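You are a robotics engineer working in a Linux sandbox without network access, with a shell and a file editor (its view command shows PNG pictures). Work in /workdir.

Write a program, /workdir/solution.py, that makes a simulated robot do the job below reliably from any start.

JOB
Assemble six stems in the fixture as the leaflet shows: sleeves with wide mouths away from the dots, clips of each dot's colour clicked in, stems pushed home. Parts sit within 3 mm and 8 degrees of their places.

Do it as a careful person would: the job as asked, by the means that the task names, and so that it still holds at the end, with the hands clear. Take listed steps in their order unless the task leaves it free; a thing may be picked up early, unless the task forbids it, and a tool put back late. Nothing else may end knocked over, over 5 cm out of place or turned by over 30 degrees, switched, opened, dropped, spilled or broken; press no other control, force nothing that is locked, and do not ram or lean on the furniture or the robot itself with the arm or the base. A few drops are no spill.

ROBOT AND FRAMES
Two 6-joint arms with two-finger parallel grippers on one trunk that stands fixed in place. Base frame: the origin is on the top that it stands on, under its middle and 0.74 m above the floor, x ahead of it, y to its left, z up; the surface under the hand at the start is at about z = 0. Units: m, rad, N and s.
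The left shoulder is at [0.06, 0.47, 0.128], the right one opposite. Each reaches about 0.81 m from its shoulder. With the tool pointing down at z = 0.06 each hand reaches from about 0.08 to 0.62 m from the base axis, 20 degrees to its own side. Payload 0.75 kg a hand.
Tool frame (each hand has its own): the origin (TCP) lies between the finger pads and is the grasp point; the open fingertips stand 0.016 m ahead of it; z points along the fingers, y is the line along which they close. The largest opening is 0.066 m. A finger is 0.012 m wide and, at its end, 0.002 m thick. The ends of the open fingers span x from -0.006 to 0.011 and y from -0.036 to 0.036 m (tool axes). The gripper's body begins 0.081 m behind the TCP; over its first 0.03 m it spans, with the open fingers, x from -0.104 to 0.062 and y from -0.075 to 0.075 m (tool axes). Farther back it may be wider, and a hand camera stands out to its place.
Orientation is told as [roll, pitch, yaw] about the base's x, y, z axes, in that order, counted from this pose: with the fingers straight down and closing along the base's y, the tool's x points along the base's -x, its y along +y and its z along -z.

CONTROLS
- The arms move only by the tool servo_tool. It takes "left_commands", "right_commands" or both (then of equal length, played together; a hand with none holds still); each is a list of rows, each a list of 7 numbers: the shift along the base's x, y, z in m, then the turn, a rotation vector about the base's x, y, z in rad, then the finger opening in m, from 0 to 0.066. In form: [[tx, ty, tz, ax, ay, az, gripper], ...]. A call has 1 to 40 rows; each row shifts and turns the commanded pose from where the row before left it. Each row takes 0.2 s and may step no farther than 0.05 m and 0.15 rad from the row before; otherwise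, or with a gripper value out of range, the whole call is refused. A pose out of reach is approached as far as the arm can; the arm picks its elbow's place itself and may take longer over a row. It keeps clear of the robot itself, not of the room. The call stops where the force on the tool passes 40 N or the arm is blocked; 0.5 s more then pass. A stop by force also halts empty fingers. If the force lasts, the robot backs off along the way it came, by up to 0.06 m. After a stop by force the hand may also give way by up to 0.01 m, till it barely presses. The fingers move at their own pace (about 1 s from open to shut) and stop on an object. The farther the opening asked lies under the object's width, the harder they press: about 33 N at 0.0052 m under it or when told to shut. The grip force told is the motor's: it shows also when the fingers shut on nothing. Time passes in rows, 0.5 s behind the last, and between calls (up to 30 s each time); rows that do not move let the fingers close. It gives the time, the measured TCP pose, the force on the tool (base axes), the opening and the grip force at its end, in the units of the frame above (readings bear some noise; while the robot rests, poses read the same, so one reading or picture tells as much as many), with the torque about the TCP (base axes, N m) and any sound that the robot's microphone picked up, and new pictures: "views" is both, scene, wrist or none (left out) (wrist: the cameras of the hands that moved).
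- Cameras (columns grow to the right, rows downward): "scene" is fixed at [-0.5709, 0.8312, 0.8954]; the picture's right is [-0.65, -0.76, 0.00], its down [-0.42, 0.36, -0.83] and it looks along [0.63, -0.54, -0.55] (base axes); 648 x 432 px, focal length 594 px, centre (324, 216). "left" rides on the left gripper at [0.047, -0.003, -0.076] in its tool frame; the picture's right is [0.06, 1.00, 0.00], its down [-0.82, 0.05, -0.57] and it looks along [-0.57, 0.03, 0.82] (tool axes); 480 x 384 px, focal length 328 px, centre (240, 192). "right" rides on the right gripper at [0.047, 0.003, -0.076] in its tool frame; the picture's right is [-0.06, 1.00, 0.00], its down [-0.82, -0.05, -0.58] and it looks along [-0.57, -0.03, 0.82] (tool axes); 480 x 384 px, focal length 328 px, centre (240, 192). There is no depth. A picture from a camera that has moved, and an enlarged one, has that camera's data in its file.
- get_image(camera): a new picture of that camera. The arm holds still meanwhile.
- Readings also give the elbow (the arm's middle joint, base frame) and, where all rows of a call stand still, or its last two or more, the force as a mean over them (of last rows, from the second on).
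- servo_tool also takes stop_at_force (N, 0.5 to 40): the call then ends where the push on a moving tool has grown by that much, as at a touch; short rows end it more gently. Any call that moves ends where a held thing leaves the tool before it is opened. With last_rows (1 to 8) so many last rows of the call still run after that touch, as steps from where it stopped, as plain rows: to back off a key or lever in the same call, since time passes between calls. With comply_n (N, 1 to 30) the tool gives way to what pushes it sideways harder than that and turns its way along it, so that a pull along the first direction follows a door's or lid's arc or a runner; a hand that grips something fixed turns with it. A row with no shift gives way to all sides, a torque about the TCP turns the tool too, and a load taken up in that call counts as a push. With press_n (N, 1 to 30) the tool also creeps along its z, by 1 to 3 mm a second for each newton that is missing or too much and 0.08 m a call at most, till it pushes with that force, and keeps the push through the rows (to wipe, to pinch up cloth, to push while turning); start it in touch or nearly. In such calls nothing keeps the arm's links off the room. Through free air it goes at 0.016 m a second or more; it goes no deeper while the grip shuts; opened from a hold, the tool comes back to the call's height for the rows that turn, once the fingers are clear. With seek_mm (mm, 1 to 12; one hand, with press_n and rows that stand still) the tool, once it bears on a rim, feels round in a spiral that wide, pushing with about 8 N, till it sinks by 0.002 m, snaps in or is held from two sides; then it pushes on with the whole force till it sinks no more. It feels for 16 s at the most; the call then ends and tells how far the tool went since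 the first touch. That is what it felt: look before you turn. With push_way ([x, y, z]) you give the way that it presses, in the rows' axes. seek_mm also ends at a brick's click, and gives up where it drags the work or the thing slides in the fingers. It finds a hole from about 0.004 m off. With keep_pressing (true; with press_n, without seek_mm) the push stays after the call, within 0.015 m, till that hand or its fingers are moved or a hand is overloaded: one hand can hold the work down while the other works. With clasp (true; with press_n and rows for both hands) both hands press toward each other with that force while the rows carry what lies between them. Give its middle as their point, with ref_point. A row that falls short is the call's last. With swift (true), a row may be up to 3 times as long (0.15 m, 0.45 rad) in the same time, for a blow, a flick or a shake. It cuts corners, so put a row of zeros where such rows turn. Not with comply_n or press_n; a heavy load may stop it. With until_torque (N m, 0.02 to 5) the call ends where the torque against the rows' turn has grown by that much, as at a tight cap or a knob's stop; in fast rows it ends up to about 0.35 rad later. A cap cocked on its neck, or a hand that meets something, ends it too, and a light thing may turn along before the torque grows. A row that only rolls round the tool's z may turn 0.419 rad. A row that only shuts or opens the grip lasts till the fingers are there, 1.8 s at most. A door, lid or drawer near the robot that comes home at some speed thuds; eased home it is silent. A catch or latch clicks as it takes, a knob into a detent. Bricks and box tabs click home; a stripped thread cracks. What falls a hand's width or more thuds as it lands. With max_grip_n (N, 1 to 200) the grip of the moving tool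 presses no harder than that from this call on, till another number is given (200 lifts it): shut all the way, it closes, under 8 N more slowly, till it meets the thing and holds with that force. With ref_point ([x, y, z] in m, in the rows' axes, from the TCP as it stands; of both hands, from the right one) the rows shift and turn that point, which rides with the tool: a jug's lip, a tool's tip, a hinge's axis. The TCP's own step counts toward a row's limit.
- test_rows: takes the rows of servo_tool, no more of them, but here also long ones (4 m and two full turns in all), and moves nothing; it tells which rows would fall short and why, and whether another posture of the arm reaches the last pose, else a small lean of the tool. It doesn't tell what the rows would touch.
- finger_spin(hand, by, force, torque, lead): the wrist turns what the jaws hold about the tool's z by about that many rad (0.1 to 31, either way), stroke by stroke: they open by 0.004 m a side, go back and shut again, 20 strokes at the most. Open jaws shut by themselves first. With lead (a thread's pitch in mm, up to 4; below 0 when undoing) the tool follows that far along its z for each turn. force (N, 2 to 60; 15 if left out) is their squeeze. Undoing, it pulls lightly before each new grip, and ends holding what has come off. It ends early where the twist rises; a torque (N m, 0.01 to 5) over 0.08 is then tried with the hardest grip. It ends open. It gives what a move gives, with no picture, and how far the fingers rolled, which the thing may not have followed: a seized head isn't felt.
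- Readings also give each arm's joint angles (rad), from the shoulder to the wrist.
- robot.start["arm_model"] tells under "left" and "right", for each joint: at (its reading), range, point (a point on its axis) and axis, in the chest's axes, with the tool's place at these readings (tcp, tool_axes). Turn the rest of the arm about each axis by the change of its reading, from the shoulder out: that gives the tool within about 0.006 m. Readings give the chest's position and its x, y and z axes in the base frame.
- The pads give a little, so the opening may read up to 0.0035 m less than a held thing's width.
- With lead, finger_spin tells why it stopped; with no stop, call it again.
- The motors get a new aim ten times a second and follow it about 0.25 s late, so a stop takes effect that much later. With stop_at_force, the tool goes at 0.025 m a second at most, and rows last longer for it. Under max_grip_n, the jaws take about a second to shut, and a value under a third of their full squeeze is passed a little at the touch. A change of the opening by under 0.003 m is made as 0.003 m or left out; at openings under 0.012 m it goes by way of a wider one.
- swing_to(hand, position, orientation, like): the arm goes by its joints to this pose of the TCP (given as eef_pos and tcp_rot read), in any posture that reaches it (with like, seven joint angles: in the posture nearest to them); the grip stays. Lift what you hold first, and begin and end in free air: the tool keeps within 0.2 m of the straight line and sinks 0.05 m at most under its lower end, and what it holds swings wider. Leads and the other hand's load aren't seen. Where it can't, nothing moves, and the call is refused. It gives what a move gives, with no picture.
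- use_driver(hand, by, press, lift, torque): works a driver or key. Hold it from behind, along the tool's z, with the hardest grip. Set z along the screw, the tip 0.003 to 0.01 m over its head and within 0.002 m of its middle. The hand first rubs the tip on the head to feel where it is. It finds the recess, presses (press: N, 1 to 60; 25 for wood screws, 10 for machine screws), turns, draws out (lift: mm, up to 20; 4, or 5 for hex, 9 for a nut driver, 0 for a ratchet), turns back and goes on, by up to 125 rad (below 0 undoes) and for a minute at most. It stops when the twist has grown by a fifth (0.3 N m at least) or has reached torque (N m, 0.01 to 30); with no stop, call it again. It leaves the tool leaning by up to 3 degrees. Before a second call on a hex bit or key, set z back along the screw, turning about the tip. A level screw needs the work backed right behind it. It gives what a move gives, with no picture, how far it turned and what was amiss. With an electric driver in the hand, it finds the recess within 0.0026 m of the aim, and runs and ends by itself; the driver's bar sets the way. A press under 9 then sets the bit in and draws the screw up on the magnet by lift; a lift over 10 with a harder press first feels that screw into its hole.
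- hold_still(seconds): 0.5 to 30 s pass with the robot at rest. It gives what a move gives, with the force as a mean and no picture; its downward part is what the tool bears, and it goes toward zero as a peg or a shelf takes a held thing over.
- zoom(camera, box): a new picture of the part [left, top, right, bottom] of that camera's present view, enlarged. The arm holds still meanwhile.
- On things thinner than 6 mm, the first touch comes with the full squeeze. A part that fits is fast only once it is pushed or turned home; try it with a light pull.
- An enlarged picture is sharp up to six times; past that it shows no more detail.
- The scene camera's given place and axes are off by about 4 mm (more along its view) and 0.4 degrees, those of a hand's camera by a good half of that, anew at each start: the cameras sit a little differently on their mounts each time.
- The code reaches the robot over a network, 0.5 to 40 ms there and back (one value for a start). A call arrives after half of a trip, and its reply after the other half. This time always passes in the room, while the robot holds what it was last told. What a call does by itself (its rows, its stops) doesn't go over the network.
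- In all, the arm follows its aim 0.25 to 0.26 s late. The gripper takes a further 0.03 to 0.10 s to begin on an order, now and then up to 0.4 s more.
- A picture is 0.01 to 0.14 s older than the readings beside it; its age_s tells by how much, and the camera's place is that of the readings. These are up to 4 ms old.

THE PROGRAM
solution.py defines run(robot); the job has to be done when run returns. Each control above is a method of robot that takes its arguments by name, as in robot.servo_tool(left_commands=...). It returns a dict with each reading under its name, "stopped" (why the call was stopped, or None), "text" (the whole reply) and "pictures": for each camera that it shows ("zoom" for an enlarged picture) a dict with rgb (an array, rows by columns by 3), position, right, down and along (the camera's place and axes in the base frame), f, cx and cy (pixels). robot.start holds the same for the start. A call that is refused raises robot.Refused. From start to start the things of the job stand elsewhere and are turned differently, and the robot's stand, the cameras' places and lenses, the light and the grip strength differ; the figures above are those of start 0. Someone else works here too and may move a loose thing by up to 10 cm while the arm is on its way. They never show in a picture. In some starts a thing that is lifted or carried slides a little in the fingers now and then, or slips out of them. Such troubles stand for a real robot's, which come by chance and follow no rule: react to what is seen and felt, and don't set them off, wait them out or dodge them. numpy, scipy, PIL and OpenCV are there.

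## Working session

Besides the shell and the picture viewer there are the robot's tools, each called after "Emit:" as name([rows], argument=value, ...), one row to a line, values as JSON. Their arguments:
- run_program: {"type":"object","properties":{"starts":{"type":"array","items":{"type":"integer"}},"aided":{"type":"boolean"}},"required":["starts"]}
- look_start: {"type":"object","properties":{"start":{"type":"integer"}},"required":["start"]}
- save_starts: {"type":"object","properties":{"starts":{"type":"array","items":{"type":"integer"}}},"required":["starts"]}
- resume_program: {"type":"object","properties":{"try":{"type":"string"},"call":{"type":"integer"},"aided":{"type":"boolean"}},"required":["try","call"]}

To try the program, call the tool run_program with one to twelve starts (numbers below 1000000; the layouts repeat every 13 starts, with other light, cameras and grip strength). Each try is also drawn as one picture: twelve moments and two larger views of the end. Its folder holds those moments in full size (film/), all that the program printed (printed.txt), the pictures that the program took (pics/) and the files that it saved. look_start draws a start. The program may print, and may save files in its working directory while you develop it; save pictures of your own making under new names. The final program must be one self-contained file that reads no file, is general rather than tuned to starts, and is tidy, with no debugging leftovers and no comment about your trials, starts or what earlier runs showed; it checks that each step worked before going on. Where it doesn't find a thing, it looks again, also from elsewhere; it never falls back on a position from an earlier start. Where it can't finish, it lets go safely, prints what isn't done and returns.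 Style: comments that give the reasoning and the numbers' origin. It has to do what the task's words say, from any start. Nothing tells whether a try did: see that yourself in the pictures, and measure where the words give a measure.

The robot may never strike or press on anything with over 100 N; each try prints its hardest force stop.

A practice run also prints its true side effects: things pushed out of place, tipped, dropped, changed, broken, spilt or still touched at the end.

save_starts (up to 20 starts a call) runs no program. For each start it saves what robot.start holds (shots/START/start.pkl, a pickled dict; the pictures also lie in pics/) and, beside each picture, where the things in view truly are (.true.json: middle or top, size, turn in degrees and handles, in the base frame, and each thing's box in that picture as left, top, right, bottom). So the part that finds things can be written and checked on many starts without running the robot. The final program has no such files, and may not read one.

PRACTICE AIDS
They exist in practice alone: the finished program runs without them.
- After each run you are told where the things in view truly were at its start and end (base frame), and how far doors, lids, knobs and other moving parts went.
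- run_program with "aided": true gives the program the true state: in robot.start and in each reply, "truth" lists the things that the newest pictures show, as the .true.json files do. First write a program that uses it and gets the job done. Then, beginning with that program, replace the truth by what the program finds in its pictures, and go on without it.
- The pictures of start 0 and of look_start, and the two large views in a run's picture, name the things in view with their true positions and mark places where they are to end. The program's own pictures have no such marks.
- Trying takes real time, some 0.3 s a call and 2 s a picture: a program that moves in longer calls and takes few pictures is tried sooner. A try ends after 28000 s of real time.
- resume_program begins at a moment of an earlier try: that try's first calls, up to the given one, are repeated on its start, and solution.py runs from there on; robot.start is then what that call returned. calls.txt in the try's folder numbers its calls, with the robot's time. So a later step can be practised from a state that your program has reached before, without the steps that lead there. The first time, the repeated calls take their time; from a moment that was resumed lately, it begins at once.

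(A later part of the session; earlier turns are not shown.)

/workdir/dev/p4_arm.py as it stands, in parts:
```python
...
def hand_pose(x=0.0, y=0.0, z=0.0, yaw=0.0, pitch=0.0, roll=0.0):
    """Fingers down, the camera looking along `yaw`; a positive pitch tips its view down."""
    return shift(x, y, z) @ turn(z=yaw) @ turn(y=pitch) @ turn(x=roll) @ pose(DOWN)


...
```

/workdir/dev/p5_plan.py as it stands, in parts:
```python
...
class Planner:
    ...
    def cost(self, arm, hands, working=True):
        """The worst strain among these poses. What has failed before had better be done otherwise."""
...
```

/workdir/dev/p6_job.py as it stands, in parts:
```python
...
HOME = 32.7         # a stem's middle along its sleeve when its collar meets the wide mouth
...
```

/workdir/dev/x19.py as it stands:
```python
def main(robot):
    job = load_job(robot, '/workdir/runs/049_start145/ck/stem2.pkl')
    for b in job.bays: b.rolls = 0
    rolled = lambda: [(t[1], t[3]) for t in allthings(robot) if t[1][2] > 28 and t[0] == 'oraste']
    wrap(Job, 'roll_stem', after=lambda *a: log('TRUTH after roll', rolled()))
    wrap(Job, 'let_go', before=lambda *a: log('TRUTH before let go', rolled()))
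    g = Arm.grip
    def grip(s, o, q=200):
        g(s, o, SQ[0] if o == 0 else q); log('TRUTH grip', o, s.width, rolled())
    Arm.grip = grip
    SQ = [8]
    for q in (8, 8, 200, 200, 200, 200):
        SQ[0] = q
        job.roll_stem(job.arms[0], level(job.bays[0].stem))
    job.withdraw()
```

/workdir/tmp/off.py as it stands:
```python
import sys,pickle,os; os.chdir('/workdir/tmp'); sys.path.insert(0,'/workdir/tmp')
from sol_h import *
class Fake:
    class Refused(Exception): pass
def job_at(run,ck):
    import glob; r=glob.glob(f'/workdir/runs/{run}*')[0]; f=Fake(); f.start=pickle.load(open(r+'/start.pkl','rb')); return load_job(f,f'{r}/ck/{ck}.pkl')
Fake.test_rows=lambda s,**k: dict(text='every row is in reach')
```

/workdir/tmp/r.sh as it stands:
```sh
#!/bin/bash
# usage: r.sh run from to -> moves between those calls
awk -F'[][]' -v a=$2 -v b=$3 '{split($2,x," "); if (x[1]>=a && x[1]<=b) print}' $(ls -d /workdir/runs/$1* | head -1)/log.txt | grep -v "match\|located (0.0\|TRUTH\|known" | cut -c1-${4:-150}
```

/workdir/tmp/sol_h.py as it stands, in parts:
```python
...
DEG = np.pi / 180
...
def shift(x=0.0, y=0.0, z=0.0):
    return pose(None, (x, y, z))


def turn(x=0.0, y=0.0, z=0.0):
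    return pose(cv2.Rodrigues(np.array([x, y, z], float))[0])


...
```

```bash
cd /workdir && tmp/r.sh 054_start160 1128 1140 170; tmp/r.sh 054_start160 1152 1161 170; tmp/r.sh 053_start145 753 765 170
```

```text
[1128 1714s]   r 16 [  11.   350.  -116.4] g66  -> [434.6 -87.8 101.6] F [-6.4, -7.2, -0.8] w65.8 
[1128 1714s]   go (119.9,-103.0,90.0|0.0,0.0,89.5) off [ 2.5  0.8 -5.2]
[1130 1716s]   r 5 [ -4.5  -2.2 -24.9] g26  -> [430.1 -89.4  68.1] F [8.3, 8.4, 0.2] w25.8 
[1130 1716s]   go (119.9,-103.0,52.0|0.0,0.0,89.5) off [-1.4 -0.8 -0.6]
[1131 1717s]   r 4 [  0.3  -0.2 -28. ] g26  -> [430.7 -88.1  55.3] F [1.1, -0.1, 1.6] w25.8 
[1131 1717s]   go (119.9,-103.0,36.0|0.0,0.0,89.5) off [-0.7  0.5  2.5]
[1132 1718s]   r 3 [ 0.9 -0.7 -2.4] g26  -> [431.4 -88.3  52.4] F [0.6, 1.5, 1.6] w25.8 
[1132 1718s]   go (119.9,-103.0,36.0|-0.3,0.0,89.5) off [ 0.1  0.3 -0.5]
[1133 1720s]   r 1 [0. 0. 0.] g0 {'max_grip_n': 200} -> [431.4 -88.7  50.2] F [1.8, 2.5, 3.8] w7.8 
[1134 1721s]   r 7 [-13.1   6.7  13. ] g0  -> [418.2 -82.9  52.4] F [6.1, 8.6, -3.4] w7.8 
[1134 1721s]   go (122.0,-103.0,36.6|-32.0,0.0,89.5) off [-0.1 -0.5 -2. ]
[1135 1722s]   r 1 [ 2.2 -0.6 -3.8] g0  -> [418.1 -82.9  52.2] F [-0.5, 0.8, -1.4] w7.8 
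[1136 1723s]   r 1 [0. 0. 0.] g26 {'max_grip_n': 200} -> [418.6 -84.7  52.8] F [0.6, 0.2, -0.5] w25.8 
[1137 1725s]   r 5 [-17.8  -2.   29.8] g26  -> [403.6 -85.9  79.6] F [5.1, 7.6, -2.7] w25.8 
[1137 1725s]   go (106.2,-105.1,60.5|-32.4,0.6,89.7) off [ 0.7 -1.3  1.3]
[1138 1726s]   r 3 [-17.5   0.1  28.5] g66  -> [384.5 -84.8 108.2] F [3.3, 4.8, -2.0] w65.8 
[1138 1726s]   go (89.0,-105.9,90.0|-32.4,0.9,89.9) off [-1.6  1.   0.1]
[1139 1730s]   r 18 [  39.8 -350.6  104.3] g66  -> [ 421.7 -432.   222.3] F [-4.6, -0.7, -1.2] w65.8 
[1139 1730s]   go (95.3,-435.1,199.0|0.0,-0.0,-0.6) off [5.8 0.9 6.1]
[1140 1734s]   l 18 [  16.8 -305.6 -122.6] g66  -> [435.8 127.8 107.5] F [-7.9, 5.7, -1.0] w65.9 
[1140 1734s]   go (119.8,127.5,90.0|0.0,-20.0,-90.0) off [ 2.6  0.9 -5.4]
[1152 1756s]   r 16 [   9.8  348.  -115.3] g66  -> [433.3 -87.6 104.8] F [-7.5, -7.3, -1.2] w65.8 
[1152 1756s]   go (120.1,-102.7,90.0|0.0,0.0,88.8) off [ 0.9  0.7 -1.9]
[1154 1758s]   r 5 [ -2.3  -2.7 -27.9] g26  -> [431.8 -90.   68.7] F [7.4, 7.2, 0.6] w25.8 
[1154 1758s]   go (120.1,-102.7,52.1|0.0,0.0,88.8) off [-0.2 -1.5 -0.2]
[1155 1759s]   r 4 [ -1.2   1.  -26.6] g26  -> [431.6 -89.3  54.3] F [1.5, -0.1, 2.9] w25.8 
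[1155 1759s]   go (120.1,-102.7,36.1|0.0,0.0,88.8) off [-0.2 -0.7  1.3]
[1156 1760s]   r 1 [0. 0. 0.] g0 {'max_grip_n': 200} -> [430.9 -88.6  52.8] F [3.5, 3.7, 3.9] w7.8 
[1157 1762s]   r 7 [-11.7   8.2  12.6] g0  -> [419.3 -82.2  54.5] F [5.4, 8.5, -2.6] w7.8 
[1157 1762s]   go (122.2,-102.8,36.7|-32.0,0.0,88.8) off [ 0.5 -0.  -0. ]
[1158 1763s]   r 1 [ 2.2 -0.6 -3.8] g0  -> [419.1 -82.3  54.6] F [-2.4, -2.5, -1.5] w7.8 
[1159 1764s]   r 1 [0. 0. 0.] g26 {'max_grip_n': 200} -> [419.  -83.   54.6] F [-1.0, -2.4, -0.6] w25.8 
[1160 1766s]   r 5 [-18.7  -1.5  28.3] g26  -> [404.5 -84.5  79.1] F [3.9, 6.4, -2.7] w25.8 
[1160 1766s]   go (106.4,-103.2,62.3|-32.0,0.4,89.0) off [ 1.1 -1.7 -1. ]
[1161 1770s]   r 18 [  19.8 -351.   133.4] g66  -> [ 421.3 -431.9  222.7] F [-6.0, 1.0, -2.1] w65.8 
[1161 1770s]   go (95.3,-435.0,199.0|0.0,-0.0,-0.6) off [5.4 0.8 6.5]
[753 1165s]   r 18 [-177.4  333.2 -120.3] g66  -> [233.2 -94.7 100.2] F [-4.8, -6.8, -0.3] w65.9 
[753 1165s]   go (-87.8,-102.3,90.0|32.0,0.0,90.0) off [-1.6  1.1 -1.9]
[755 1167s]   r 5 [-25.   -3.1 -32.1] g26  -> [211.9 -97.7  63.9] F [5.0, 6.4, -1.0] w25.9 
[755 1167s]   go (-112.8,-102.3,50.0|32.0,0.0,90.0) off [ 2.2 -1.8  1.5]
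[756 1169s]   r 5 [-11.5   0.5 -24.6] g26  -> [200.4 -95.7  47.8] F [1.7, 0.1, 2.2] w25.9 
[756 1169s]   go (-121.3,-102.3,36.5|32.0,0.0,90.0) off [-0.9  0.2 -0.9]
[757 1171s]   r 1 [0. 0. 0.] g0 {'max_grip_n': 8} -> [199.6 -95.7  46.8] F [-0.3, -0.1, 3.1] w8.9 
[759 1173s]   r 7 [-4.4  0.6 13.1] g0  -> [193.9 -94.9  52.9] F [2.9, 6.8, -0.9] w8.6 
[759 1173s]   go (-119.2,-102.3,35.9|0.0,0.0,90.0) off [0.1 0.9 1.7]
[761 1174s]   r 1 [ 1.7  0.8 -2.7] g0  -> [194.1 -95.8  52.9] F [-0.2, -2.0, -1.5] w8.6 
[762 1174s]   r 1 [0. 0. 0.] g26 {'max_grip_n': 200} -> [194.4 -96.1  53. ] F [-1.6, -3.4, -1.6] w25.7 
[764 1176s]   r 4 [ 0.8  2.5 37.6] g26  -> [193.9 -97.2  84. ] F [0.4, 0.5, -3.6] w25.7 
[764 1176s]   go (-118.9,-102.4,67.7|-0.5,0.6,90.6) off [-0.1 -1.7  1.1]
```

```bash
cd /workdir && sed -n 128,196p dev/p5_plan.py; cat > tmp/reach.py <<'E'
from off import *
for run in ('049_start145','049_start144'):
    j=job_at(run,'stem5'); a=j.arms[0]
    for b in j.bays:
        S=b.seat@shift(HOME,0,-2.5); row=[]
        for roll in (42,35,28,14,7,0,-7,-14,-28,-35,-42):
            row.append(f'{roll}:'+'/'.join(f"{j.plan.cost(a,[S@turn(x=roll*DEG)@hand_pose(70,0,z,yaw*DEG) for z in (30,-4)]):.0f}" for yaw in (0,180)))
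        print(b.number,' '.join(row).replace('inf','-'))
E
python3 tmp/reach.py
```

```text
def makeshifts(kind):
    """Grasps that will do to move a part: anywhere along it, slanting, or shallow."""
    grasps = []
    slants = {(a * roll, b * skew) for roll, skew in kind.slants for a, b in product((-1, 1), repeat=2)}
    for spot, end, pitch, (roll, skew), loss in product(kind.spare_spots, (0, 180), (0, -15, 15, -30, 28, -45),
                                                        sorted(slants), (0, 0.1, 0.2, 0.3, 0.37)):
        # Slanting pads lever a clip about more readily than a long part.
        cost = abs(spot) / 25 + abs(pitch) / 12 + abs(roll) / (3 if kind.length < 30 else 6) + abs(skew) / 8 + 20 * loss
        # Rolled, the lower finger is in the way of going deep, the more so the wider they open.
        grasps.append(Grasp(cost, grasp_pose(spot, end + skew, pitch, kind.depth - loss * kind.width, roll),
                            (kind.gripped + 8 if roll else kind.opening) + min(abs(skew) / 3, 9), False))
    return grasps


def rightings(part):
    """Grasps after which a tumbled part can be laid down more upright than it is."""
    if part.small:
        # The hand's body lets it pitch from -52 to 38 degrees: just a quarter turn. The
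        # clip's closed sides are a better hold than its ends.
        hands = [turn(z=end * DEG) @ hand_pose(pitch=pitch * DEG) @ shift(z=-1.2) for end in range(0, 360, 90) for pitch in (-52, 38)]
        grasps = [Grasp(2 * abs(hand[:3, 1] @ part.rest[:3, 0]), hand, 28, False) for hand in hands]
    else:
        # From 33 degrees the pads turn a sleeve on to its next flat.
        grasps = [Grasp(abs(pitch) / 12, grasp_pose(1.6, end, pitch, 2, roll), 36, False)
                  for end in (0, 180) for pitch in (0, -15, 15) for roll in (-33, 33)]
    return [grasp for grasp in grasps
            if landing(part.kind, pinched(inv(part.frame @ grasp.hand) @ part.pose))[2, 2] > part.rest[2, 2] + 0.1]


class Planner:
    """Chooses grasps, viewpoints and routes that the arms can reach without touching anything."""

    def __init__(self, arms):
        self.arms = arms
        # Upright cylinders in the base frame (centre, radius, top): the mast, which leans back,
        # and the arms' feet, with the margin that the controls keep round them, and turrets.
        self.columns = [((x, 0), radius, top) for x, radius, top in ((-10, 50, 65), (-10, 34, 135), (-25, 30, 250), (-70, 50, 2000))]
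        self.columns += [(arm.pivots[0, :2], radius, top) for arm in arms for radius, top in ((116, 76), (55, 170))]
        self.room = []                      # blocks: the leaflet and the wall
        self.bench, self.rack = [], []      # the fixture and the clips' rack, where the fingers work
        self.loose = []                     # parts seen lying about

    def distances(self, arm, points, bench=True):
        """How far each of these points in the world is from the nearest fixed thing."""
        p, outwards = apply(inv(arm.base), points), points[:, 1] * np.sign(arm.pivots[0, 1])
        gaps = [OWN_SIDE - outwards, FAR_SIDE + outwards, clearance(points, self.room + (self.bench + self.rack if bench else []))]
        gaps += [np.maximum(np.hypot(*(p[:, :2] - centre).T) - radius, p[:, 2] - top) for centre, radius, top in self.columns]
        return np.min(gaps, 0)

    def neighbours(self, part):
        return self.bench + self.rack + [other.block for other in self.loose if other is not part]

    def strain(self, arm, hand, q, load=(), working=False):
        """A cost for one pose: 0 if easy, growing near obstacles and the ends of the joints'
        ranges, infinite if unsafe. `load` holds points of a carried part in the hand's frame."""
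        if q is None or not SWING[0] < q[0] < SWING[1] or not 0.5 < q[2] < 2.8 or abs(q[5]) > 2.93 or arm.cramped(q):
            return np.inf
        body, tips = apply(hand, BODY), apply(hand, np.vstack([fingers(44), *load]))
        room = min(self.distances(arm, body).min(), body[:, 2].min() - 4,
                   clearance(body, [part.block for part in self.loose]).min(),
                   self.distances(arm, tips, not working).min(),
                   (self.distances(arm, arm.forearm(q)) - GIRTH).min())
        if room < 6:
            return np.inf
        return (max(0, 25 - room) / 5 + 60 * max(0, q[0] - SWING[1] + 0.06) + 35 * max(0, 1.0 - q[2]) ** 2
                + 5 * max(0, abs(q[5]) - 2.6))

0 42:-/- 35:-/- 28:-/- 14:-/- 7:3/2 0:1/0 -7:0/0 -14:0/0 -28:1/1 -35:1/2 -42:3/3
1 42:-/- 35:-/- 28:-/- 14:-/0 7:1/0 0:0/0 -7:0/0 -14:0/0 -28:1/1 -35:1/2 -42:3/3
2 42:-/- 35:-/- 28:-/1 14:1/0 7:0/0 0:0/0 -7:0/0 -14:0/0 -28:1/1 -35:1/2 -42:3/3
3 42:5/3 35:-/2 28:-/1 14:1/0 7:0/0 0:0/0 -7:0/0 -14:0/0 -28:1/1 -35:1/2 -42:2/4
4 42:-/4 35:-/2 28:2/1 14:0/0 7:0/0 0:0/0 -7:0/0 -14:0/0 -28:3/4 -35:-/- -42:-/-
5 42:-/3 35:-/2 28:2/1 14:0/0 7:0/0 0:0/0 -7:0/0 -14:3/4 -28:-/- -35:-/- -42:-/-
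0 42:-/- 35:-/- 28:-/- 14:-/0 7:1/0 0:0/0 -7:0/0 -14:0/0 -28:1/1 -35:1/2 -42:3/3
1 42:-/- 35:-/3 28:-/0 14:1/0 7:0/0 0:0/0 -7:0/0 -14:0/0 -28:1/1 -35:1/2 -42:3/3
2 42:5/3 35:-/2 28:-/1 14:1/0 7:0/0 0:0/0 -7:0/0 -14:0/0 -28:1/1 -35:1/2 -42:4/6
3 42:-/3 35:-/2 28:2/1 14:0/0 7:0/0 0:0/0 -7:0/0 -14:0/0 -28:5/7 -35:-/- -42:-/-
4 42:-/3 35:-/2 28:2/1 14:0/0 7:0/0 0:0/0 -7:1/1 -14:5/7 -28:-/- -35:-/- -42:-/-
5 42:-/3 35:2/2 28:1/1 14:0/0 7:0/0 0:3/4 -7:-/- -14:-/- -28:-/- -35:-/- -42:-/-
```

```bash
cd /workdir; grep -n "roll_stem\|fork_upright" dev/p*.py; sed -n '/def fork_upright/,/def push_home/p' dev/p6_job.py | head -150
```

```text
dev/p6_job.py:23:def fork_upright(picture, stem):
dev/p6_job.py:549:        while not fork_upright(self.push_home(left, bay), inv(left.camera) @ bay.stem) and bay.rolls < 8:
dev/p6_job.py:551:            self.roll_stem(right, level(bay.stem))
dev/p6_job.py:617:    def roll_stem(self, arm, axis):
def fork_upright(picture, stem):
    """Whether both prongs' ends show, and the slot between them, for this pose in the camera."""
    ends = [picture.share("orange", apply(stem, [(-106.8, side * y, z) for y in (4.3, 5.1, 5.9) for z in (-3, -1.5, 0)]))
            for side in (-1, 1)]
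    slot = picture.share("orange", apply(stem, [(-108, y, z) for y in (-1, 0, 1) for z in (-4.5, -3.5)]))
    return min(ends) - slot > 0.25


class Bay:
    def __init__(self, number):
        self.number, self.x = number, bay_x(number)
        # The sleeve's narrow end, and with it the clip's roller, points to the dot.
        self.seat = shift(self.x, 0, SEAT) @ turn(z=-90 * DEG)
        self.colour = None
        self.sleeve = self.clip = self.stem = None      # the poses of the parts that are in it
        self.clicked = self.home = False
        self.rolls = 0                                  # that its stem has been given

    @property
    def pocket(self):
        """Where a clip lies before it is pressed in."""
        return self.sleeve @ shift(POCKET, 0, CLIP_SEAT + CLIP_PROUD)

    def contents(self):
        return [(kind.shape, place) for kind, place in ((SLEEVE, self.sleeve), (CLIPS.get(self.colour), self.clip), (STEM, self.stem))
                if place is not None]

    def lacks(self):
        """The steps that are still to do here."""
        return [step for step, done in (("sleeve", self.sleeve is not None), ("clip", self.clicked), ("stem", self.home)) if not done]


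class Job:
    def __init__(self, robot):
        self.arms = [Arm(robot, "right"), Arm(robot, "left")]
        self.plan = Planner(self.arms)
        self.bays = [Bay(number) for number in range(6)]
        self.busy = self.arms[0]            # the one arm that is not parked
        self.holds = {}                     # by a kind's name, the grasps that will fit the next one
        self.searches = 0

    # ---- getting about

    def park(self, arm):
        arm.opening = 66.0
        self.move(arm, arm.base @ hand_pose(400, np.sign(arm.pivots[0, 1]) * 430, 200))

    def move(self, arm, goal):
        """Up, across and down."""
        for hand in self.plan.route(arm, goal):
            error = gap(arm.hand, hand)
            if norm(error[:3]) > 8 or norm(error[3:]) > 3 * DEG:
                arm.go(hand)

    def travel(self, arm, goal):
        if self.busy is not arm:
            self.park(self.busy)
        self.busy = arm
        self.move(arm, goal)

    def view(self, arm, point, distance, **options):
        """A picture of this point, or None if this arm can't get one."""
        hand = self.plan.viewpoint(arm, np.array(point, float), distance, **options)
        if hand is None:
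            return None
        arm.opening = 66.0
        try:
            self.travel(arm, hand)
        except (Mishap, arm.robot.Refused):
            return None
        return arm.picture()

    def blockers(self, arm, x=0.0, reach=1.5 * PITCH, but=None):
        """The load, and the parts in the bays within reach of x, but for the one at that pose."""
        things = [(shape, place) for bay in self.bays if abs(bay.x - x) < reach for shape, place in bay.contents() if place is not but]
        return things + ([(arm.load.kind.shape, arm.hand @ arm.held)] if arm.load else [])

    def see_fixture(self, arm, picture):
        return arm.locate(picture, FIXTURE, [np.eye(4)], EXACT, self.blockers(arm, reach=np.inf)) is not None

    def see_fitted(self, arm, picture, kind, guesses, loose, but):
        blockers = self.blockers(arm, guesses[0][0, 3], but=but) + [(FIXTURE, np.eye(4))]
        return arm.locate(picture, kind.shape, guesses, loose, blockers)

    def resee_sleeve(self, arm, picture, bay, loose):
        place = self.see_fitted(arm, picture, SLEEVE, [bay.sleeve], loose, bay.sleeve)
        if place is not None:
            bay.sleeve = place

    # ---- finding things

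    def spots(self, arm):
        """Points that, seen from 380 mm, cover this arm's half of the table."""
        side = np.sign(arm.pivots[0, 1])
        return [apply(arm.base, (x, side * y, 0))
                for x, y in ((310, 200), (530, 260), (530, 440), (290, 420), (70, 250), (110, 70))]

    def fixture_at(self, arm, picture, patch):
        """The pose of the fixture that shows as this patch, or None. Its edges fit nearly as well
        the other way round, which the dots rule out, or one bay off, so that is tried too."""
        def merit(sighting):
            return sighting.merit * (len(read_dots(picture, sighting.in_camera)) >= 3)

        best = max((arm.sight(picture, FIXTURE, level(patch, 0) @ turn(z=end), spread(10, 10, 0, 0, 0, 5))
                    for end in (0, np.pi)), key=merit)
        best = max((arm.sight(picture, FIXTURE, level(best.pose) @ shift(x), spread(5, 5, 0, 0, 0, 1))
                    for x in (-PITCH, 0, PITCH)), key=merit)
        return level(best.pose) if best.score > 0.5 and merit(best) else None

    def find_fixture(self):
        """The arm that finds the fixture, and its pose. Both arms have to reach it, so begin between them."""
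        for arm in self.arms:
            for point in [(330, 0, 0), (270, 0, 0), (390, 0, 0)] + self.spots(arm):
                picture = self.view(arm, point, 380)
                for patch in picture.patches(arm.camera, "grey", 295, 165, PLATE)[:2] if picture else []:
                    place = self.fixture_at(arm, picture, patch)
                    if place is not None:
                        return arm, place
        raise Mishap("the fixture is nowhere to be seen")

    def calibrate(self, arm):
        """Show the filter the fixture from several sides, and read the dots meanwhile."""
        facing, seen = -np.sign(arm.pivots[0, 1]), 0
        for x, distance, yaw in ((0, 330, 90), (-40, 250, 30), (40, 210, 75), (-80, 220, -15)):
            picture = self.view(arm, (x, -facing * 30, BEAM), distance, yaws=facing * (yaw + np.array([0, 15])))
            if picture and self.see_fixture(arm, picture):
                seen += 1
                for number, colour in read_dots(picture, inv(arm.camera)).items():
                    self.bays[number].colour = colour
        if seen < 2:
            raise Mishap(f"the {arm.side} camera does not make out the fixture")

    def find_leaflet(self, arm):
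        """It stands right behind the fixture, and the wall 40 mm behind its top. Until it is
        found, all of that strip counts as taken."""
        picture = self.view(arm, (230, 0, 60), 480, yaws=(-30, -15, 0, 15, 30))
        place = picture and arm.locate(picture, LEAFLET, [shift(175)], spread(8, 25, 0.5, 0.2, 0.5, 3))
        if place is not None:
            self.plan.room[0] = (place @ turn(y=30 * DEG), (0, -210, 0), (250, 210, 304))

    def identify(self, arm, picture, part, loose, habit=1.05):
        """The best sighting of a part near its pose, any way round and in any rest; on the rail
        it can only be upright. Where two fit about equally, it is taken to be upright, and by
        the factor `habit` to lie as it was believed to."""
        blockers = self.blockers(arm, part.pose[0, 3]) + [(FIXTURE, np.eye(4))] if part.floor is None else []
        rests = part.kind.rests[:1] if part.floor == RAIL else part.kind.rests
        sightings = [(arm.sight(picture, part.kind.shape, part.ground @ turn(z=end * DEG), loose, blockers, rest),
                      (1.1 if rest is rests[0] else 1) * (habit if rest is part.rest and not end else 1))
                     for rest in rests for end in range(0, 360, 90 if part.small else 180)]
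        return max(sightings, key=lambda pair: pair[0].merit * pair[1])[0]
```

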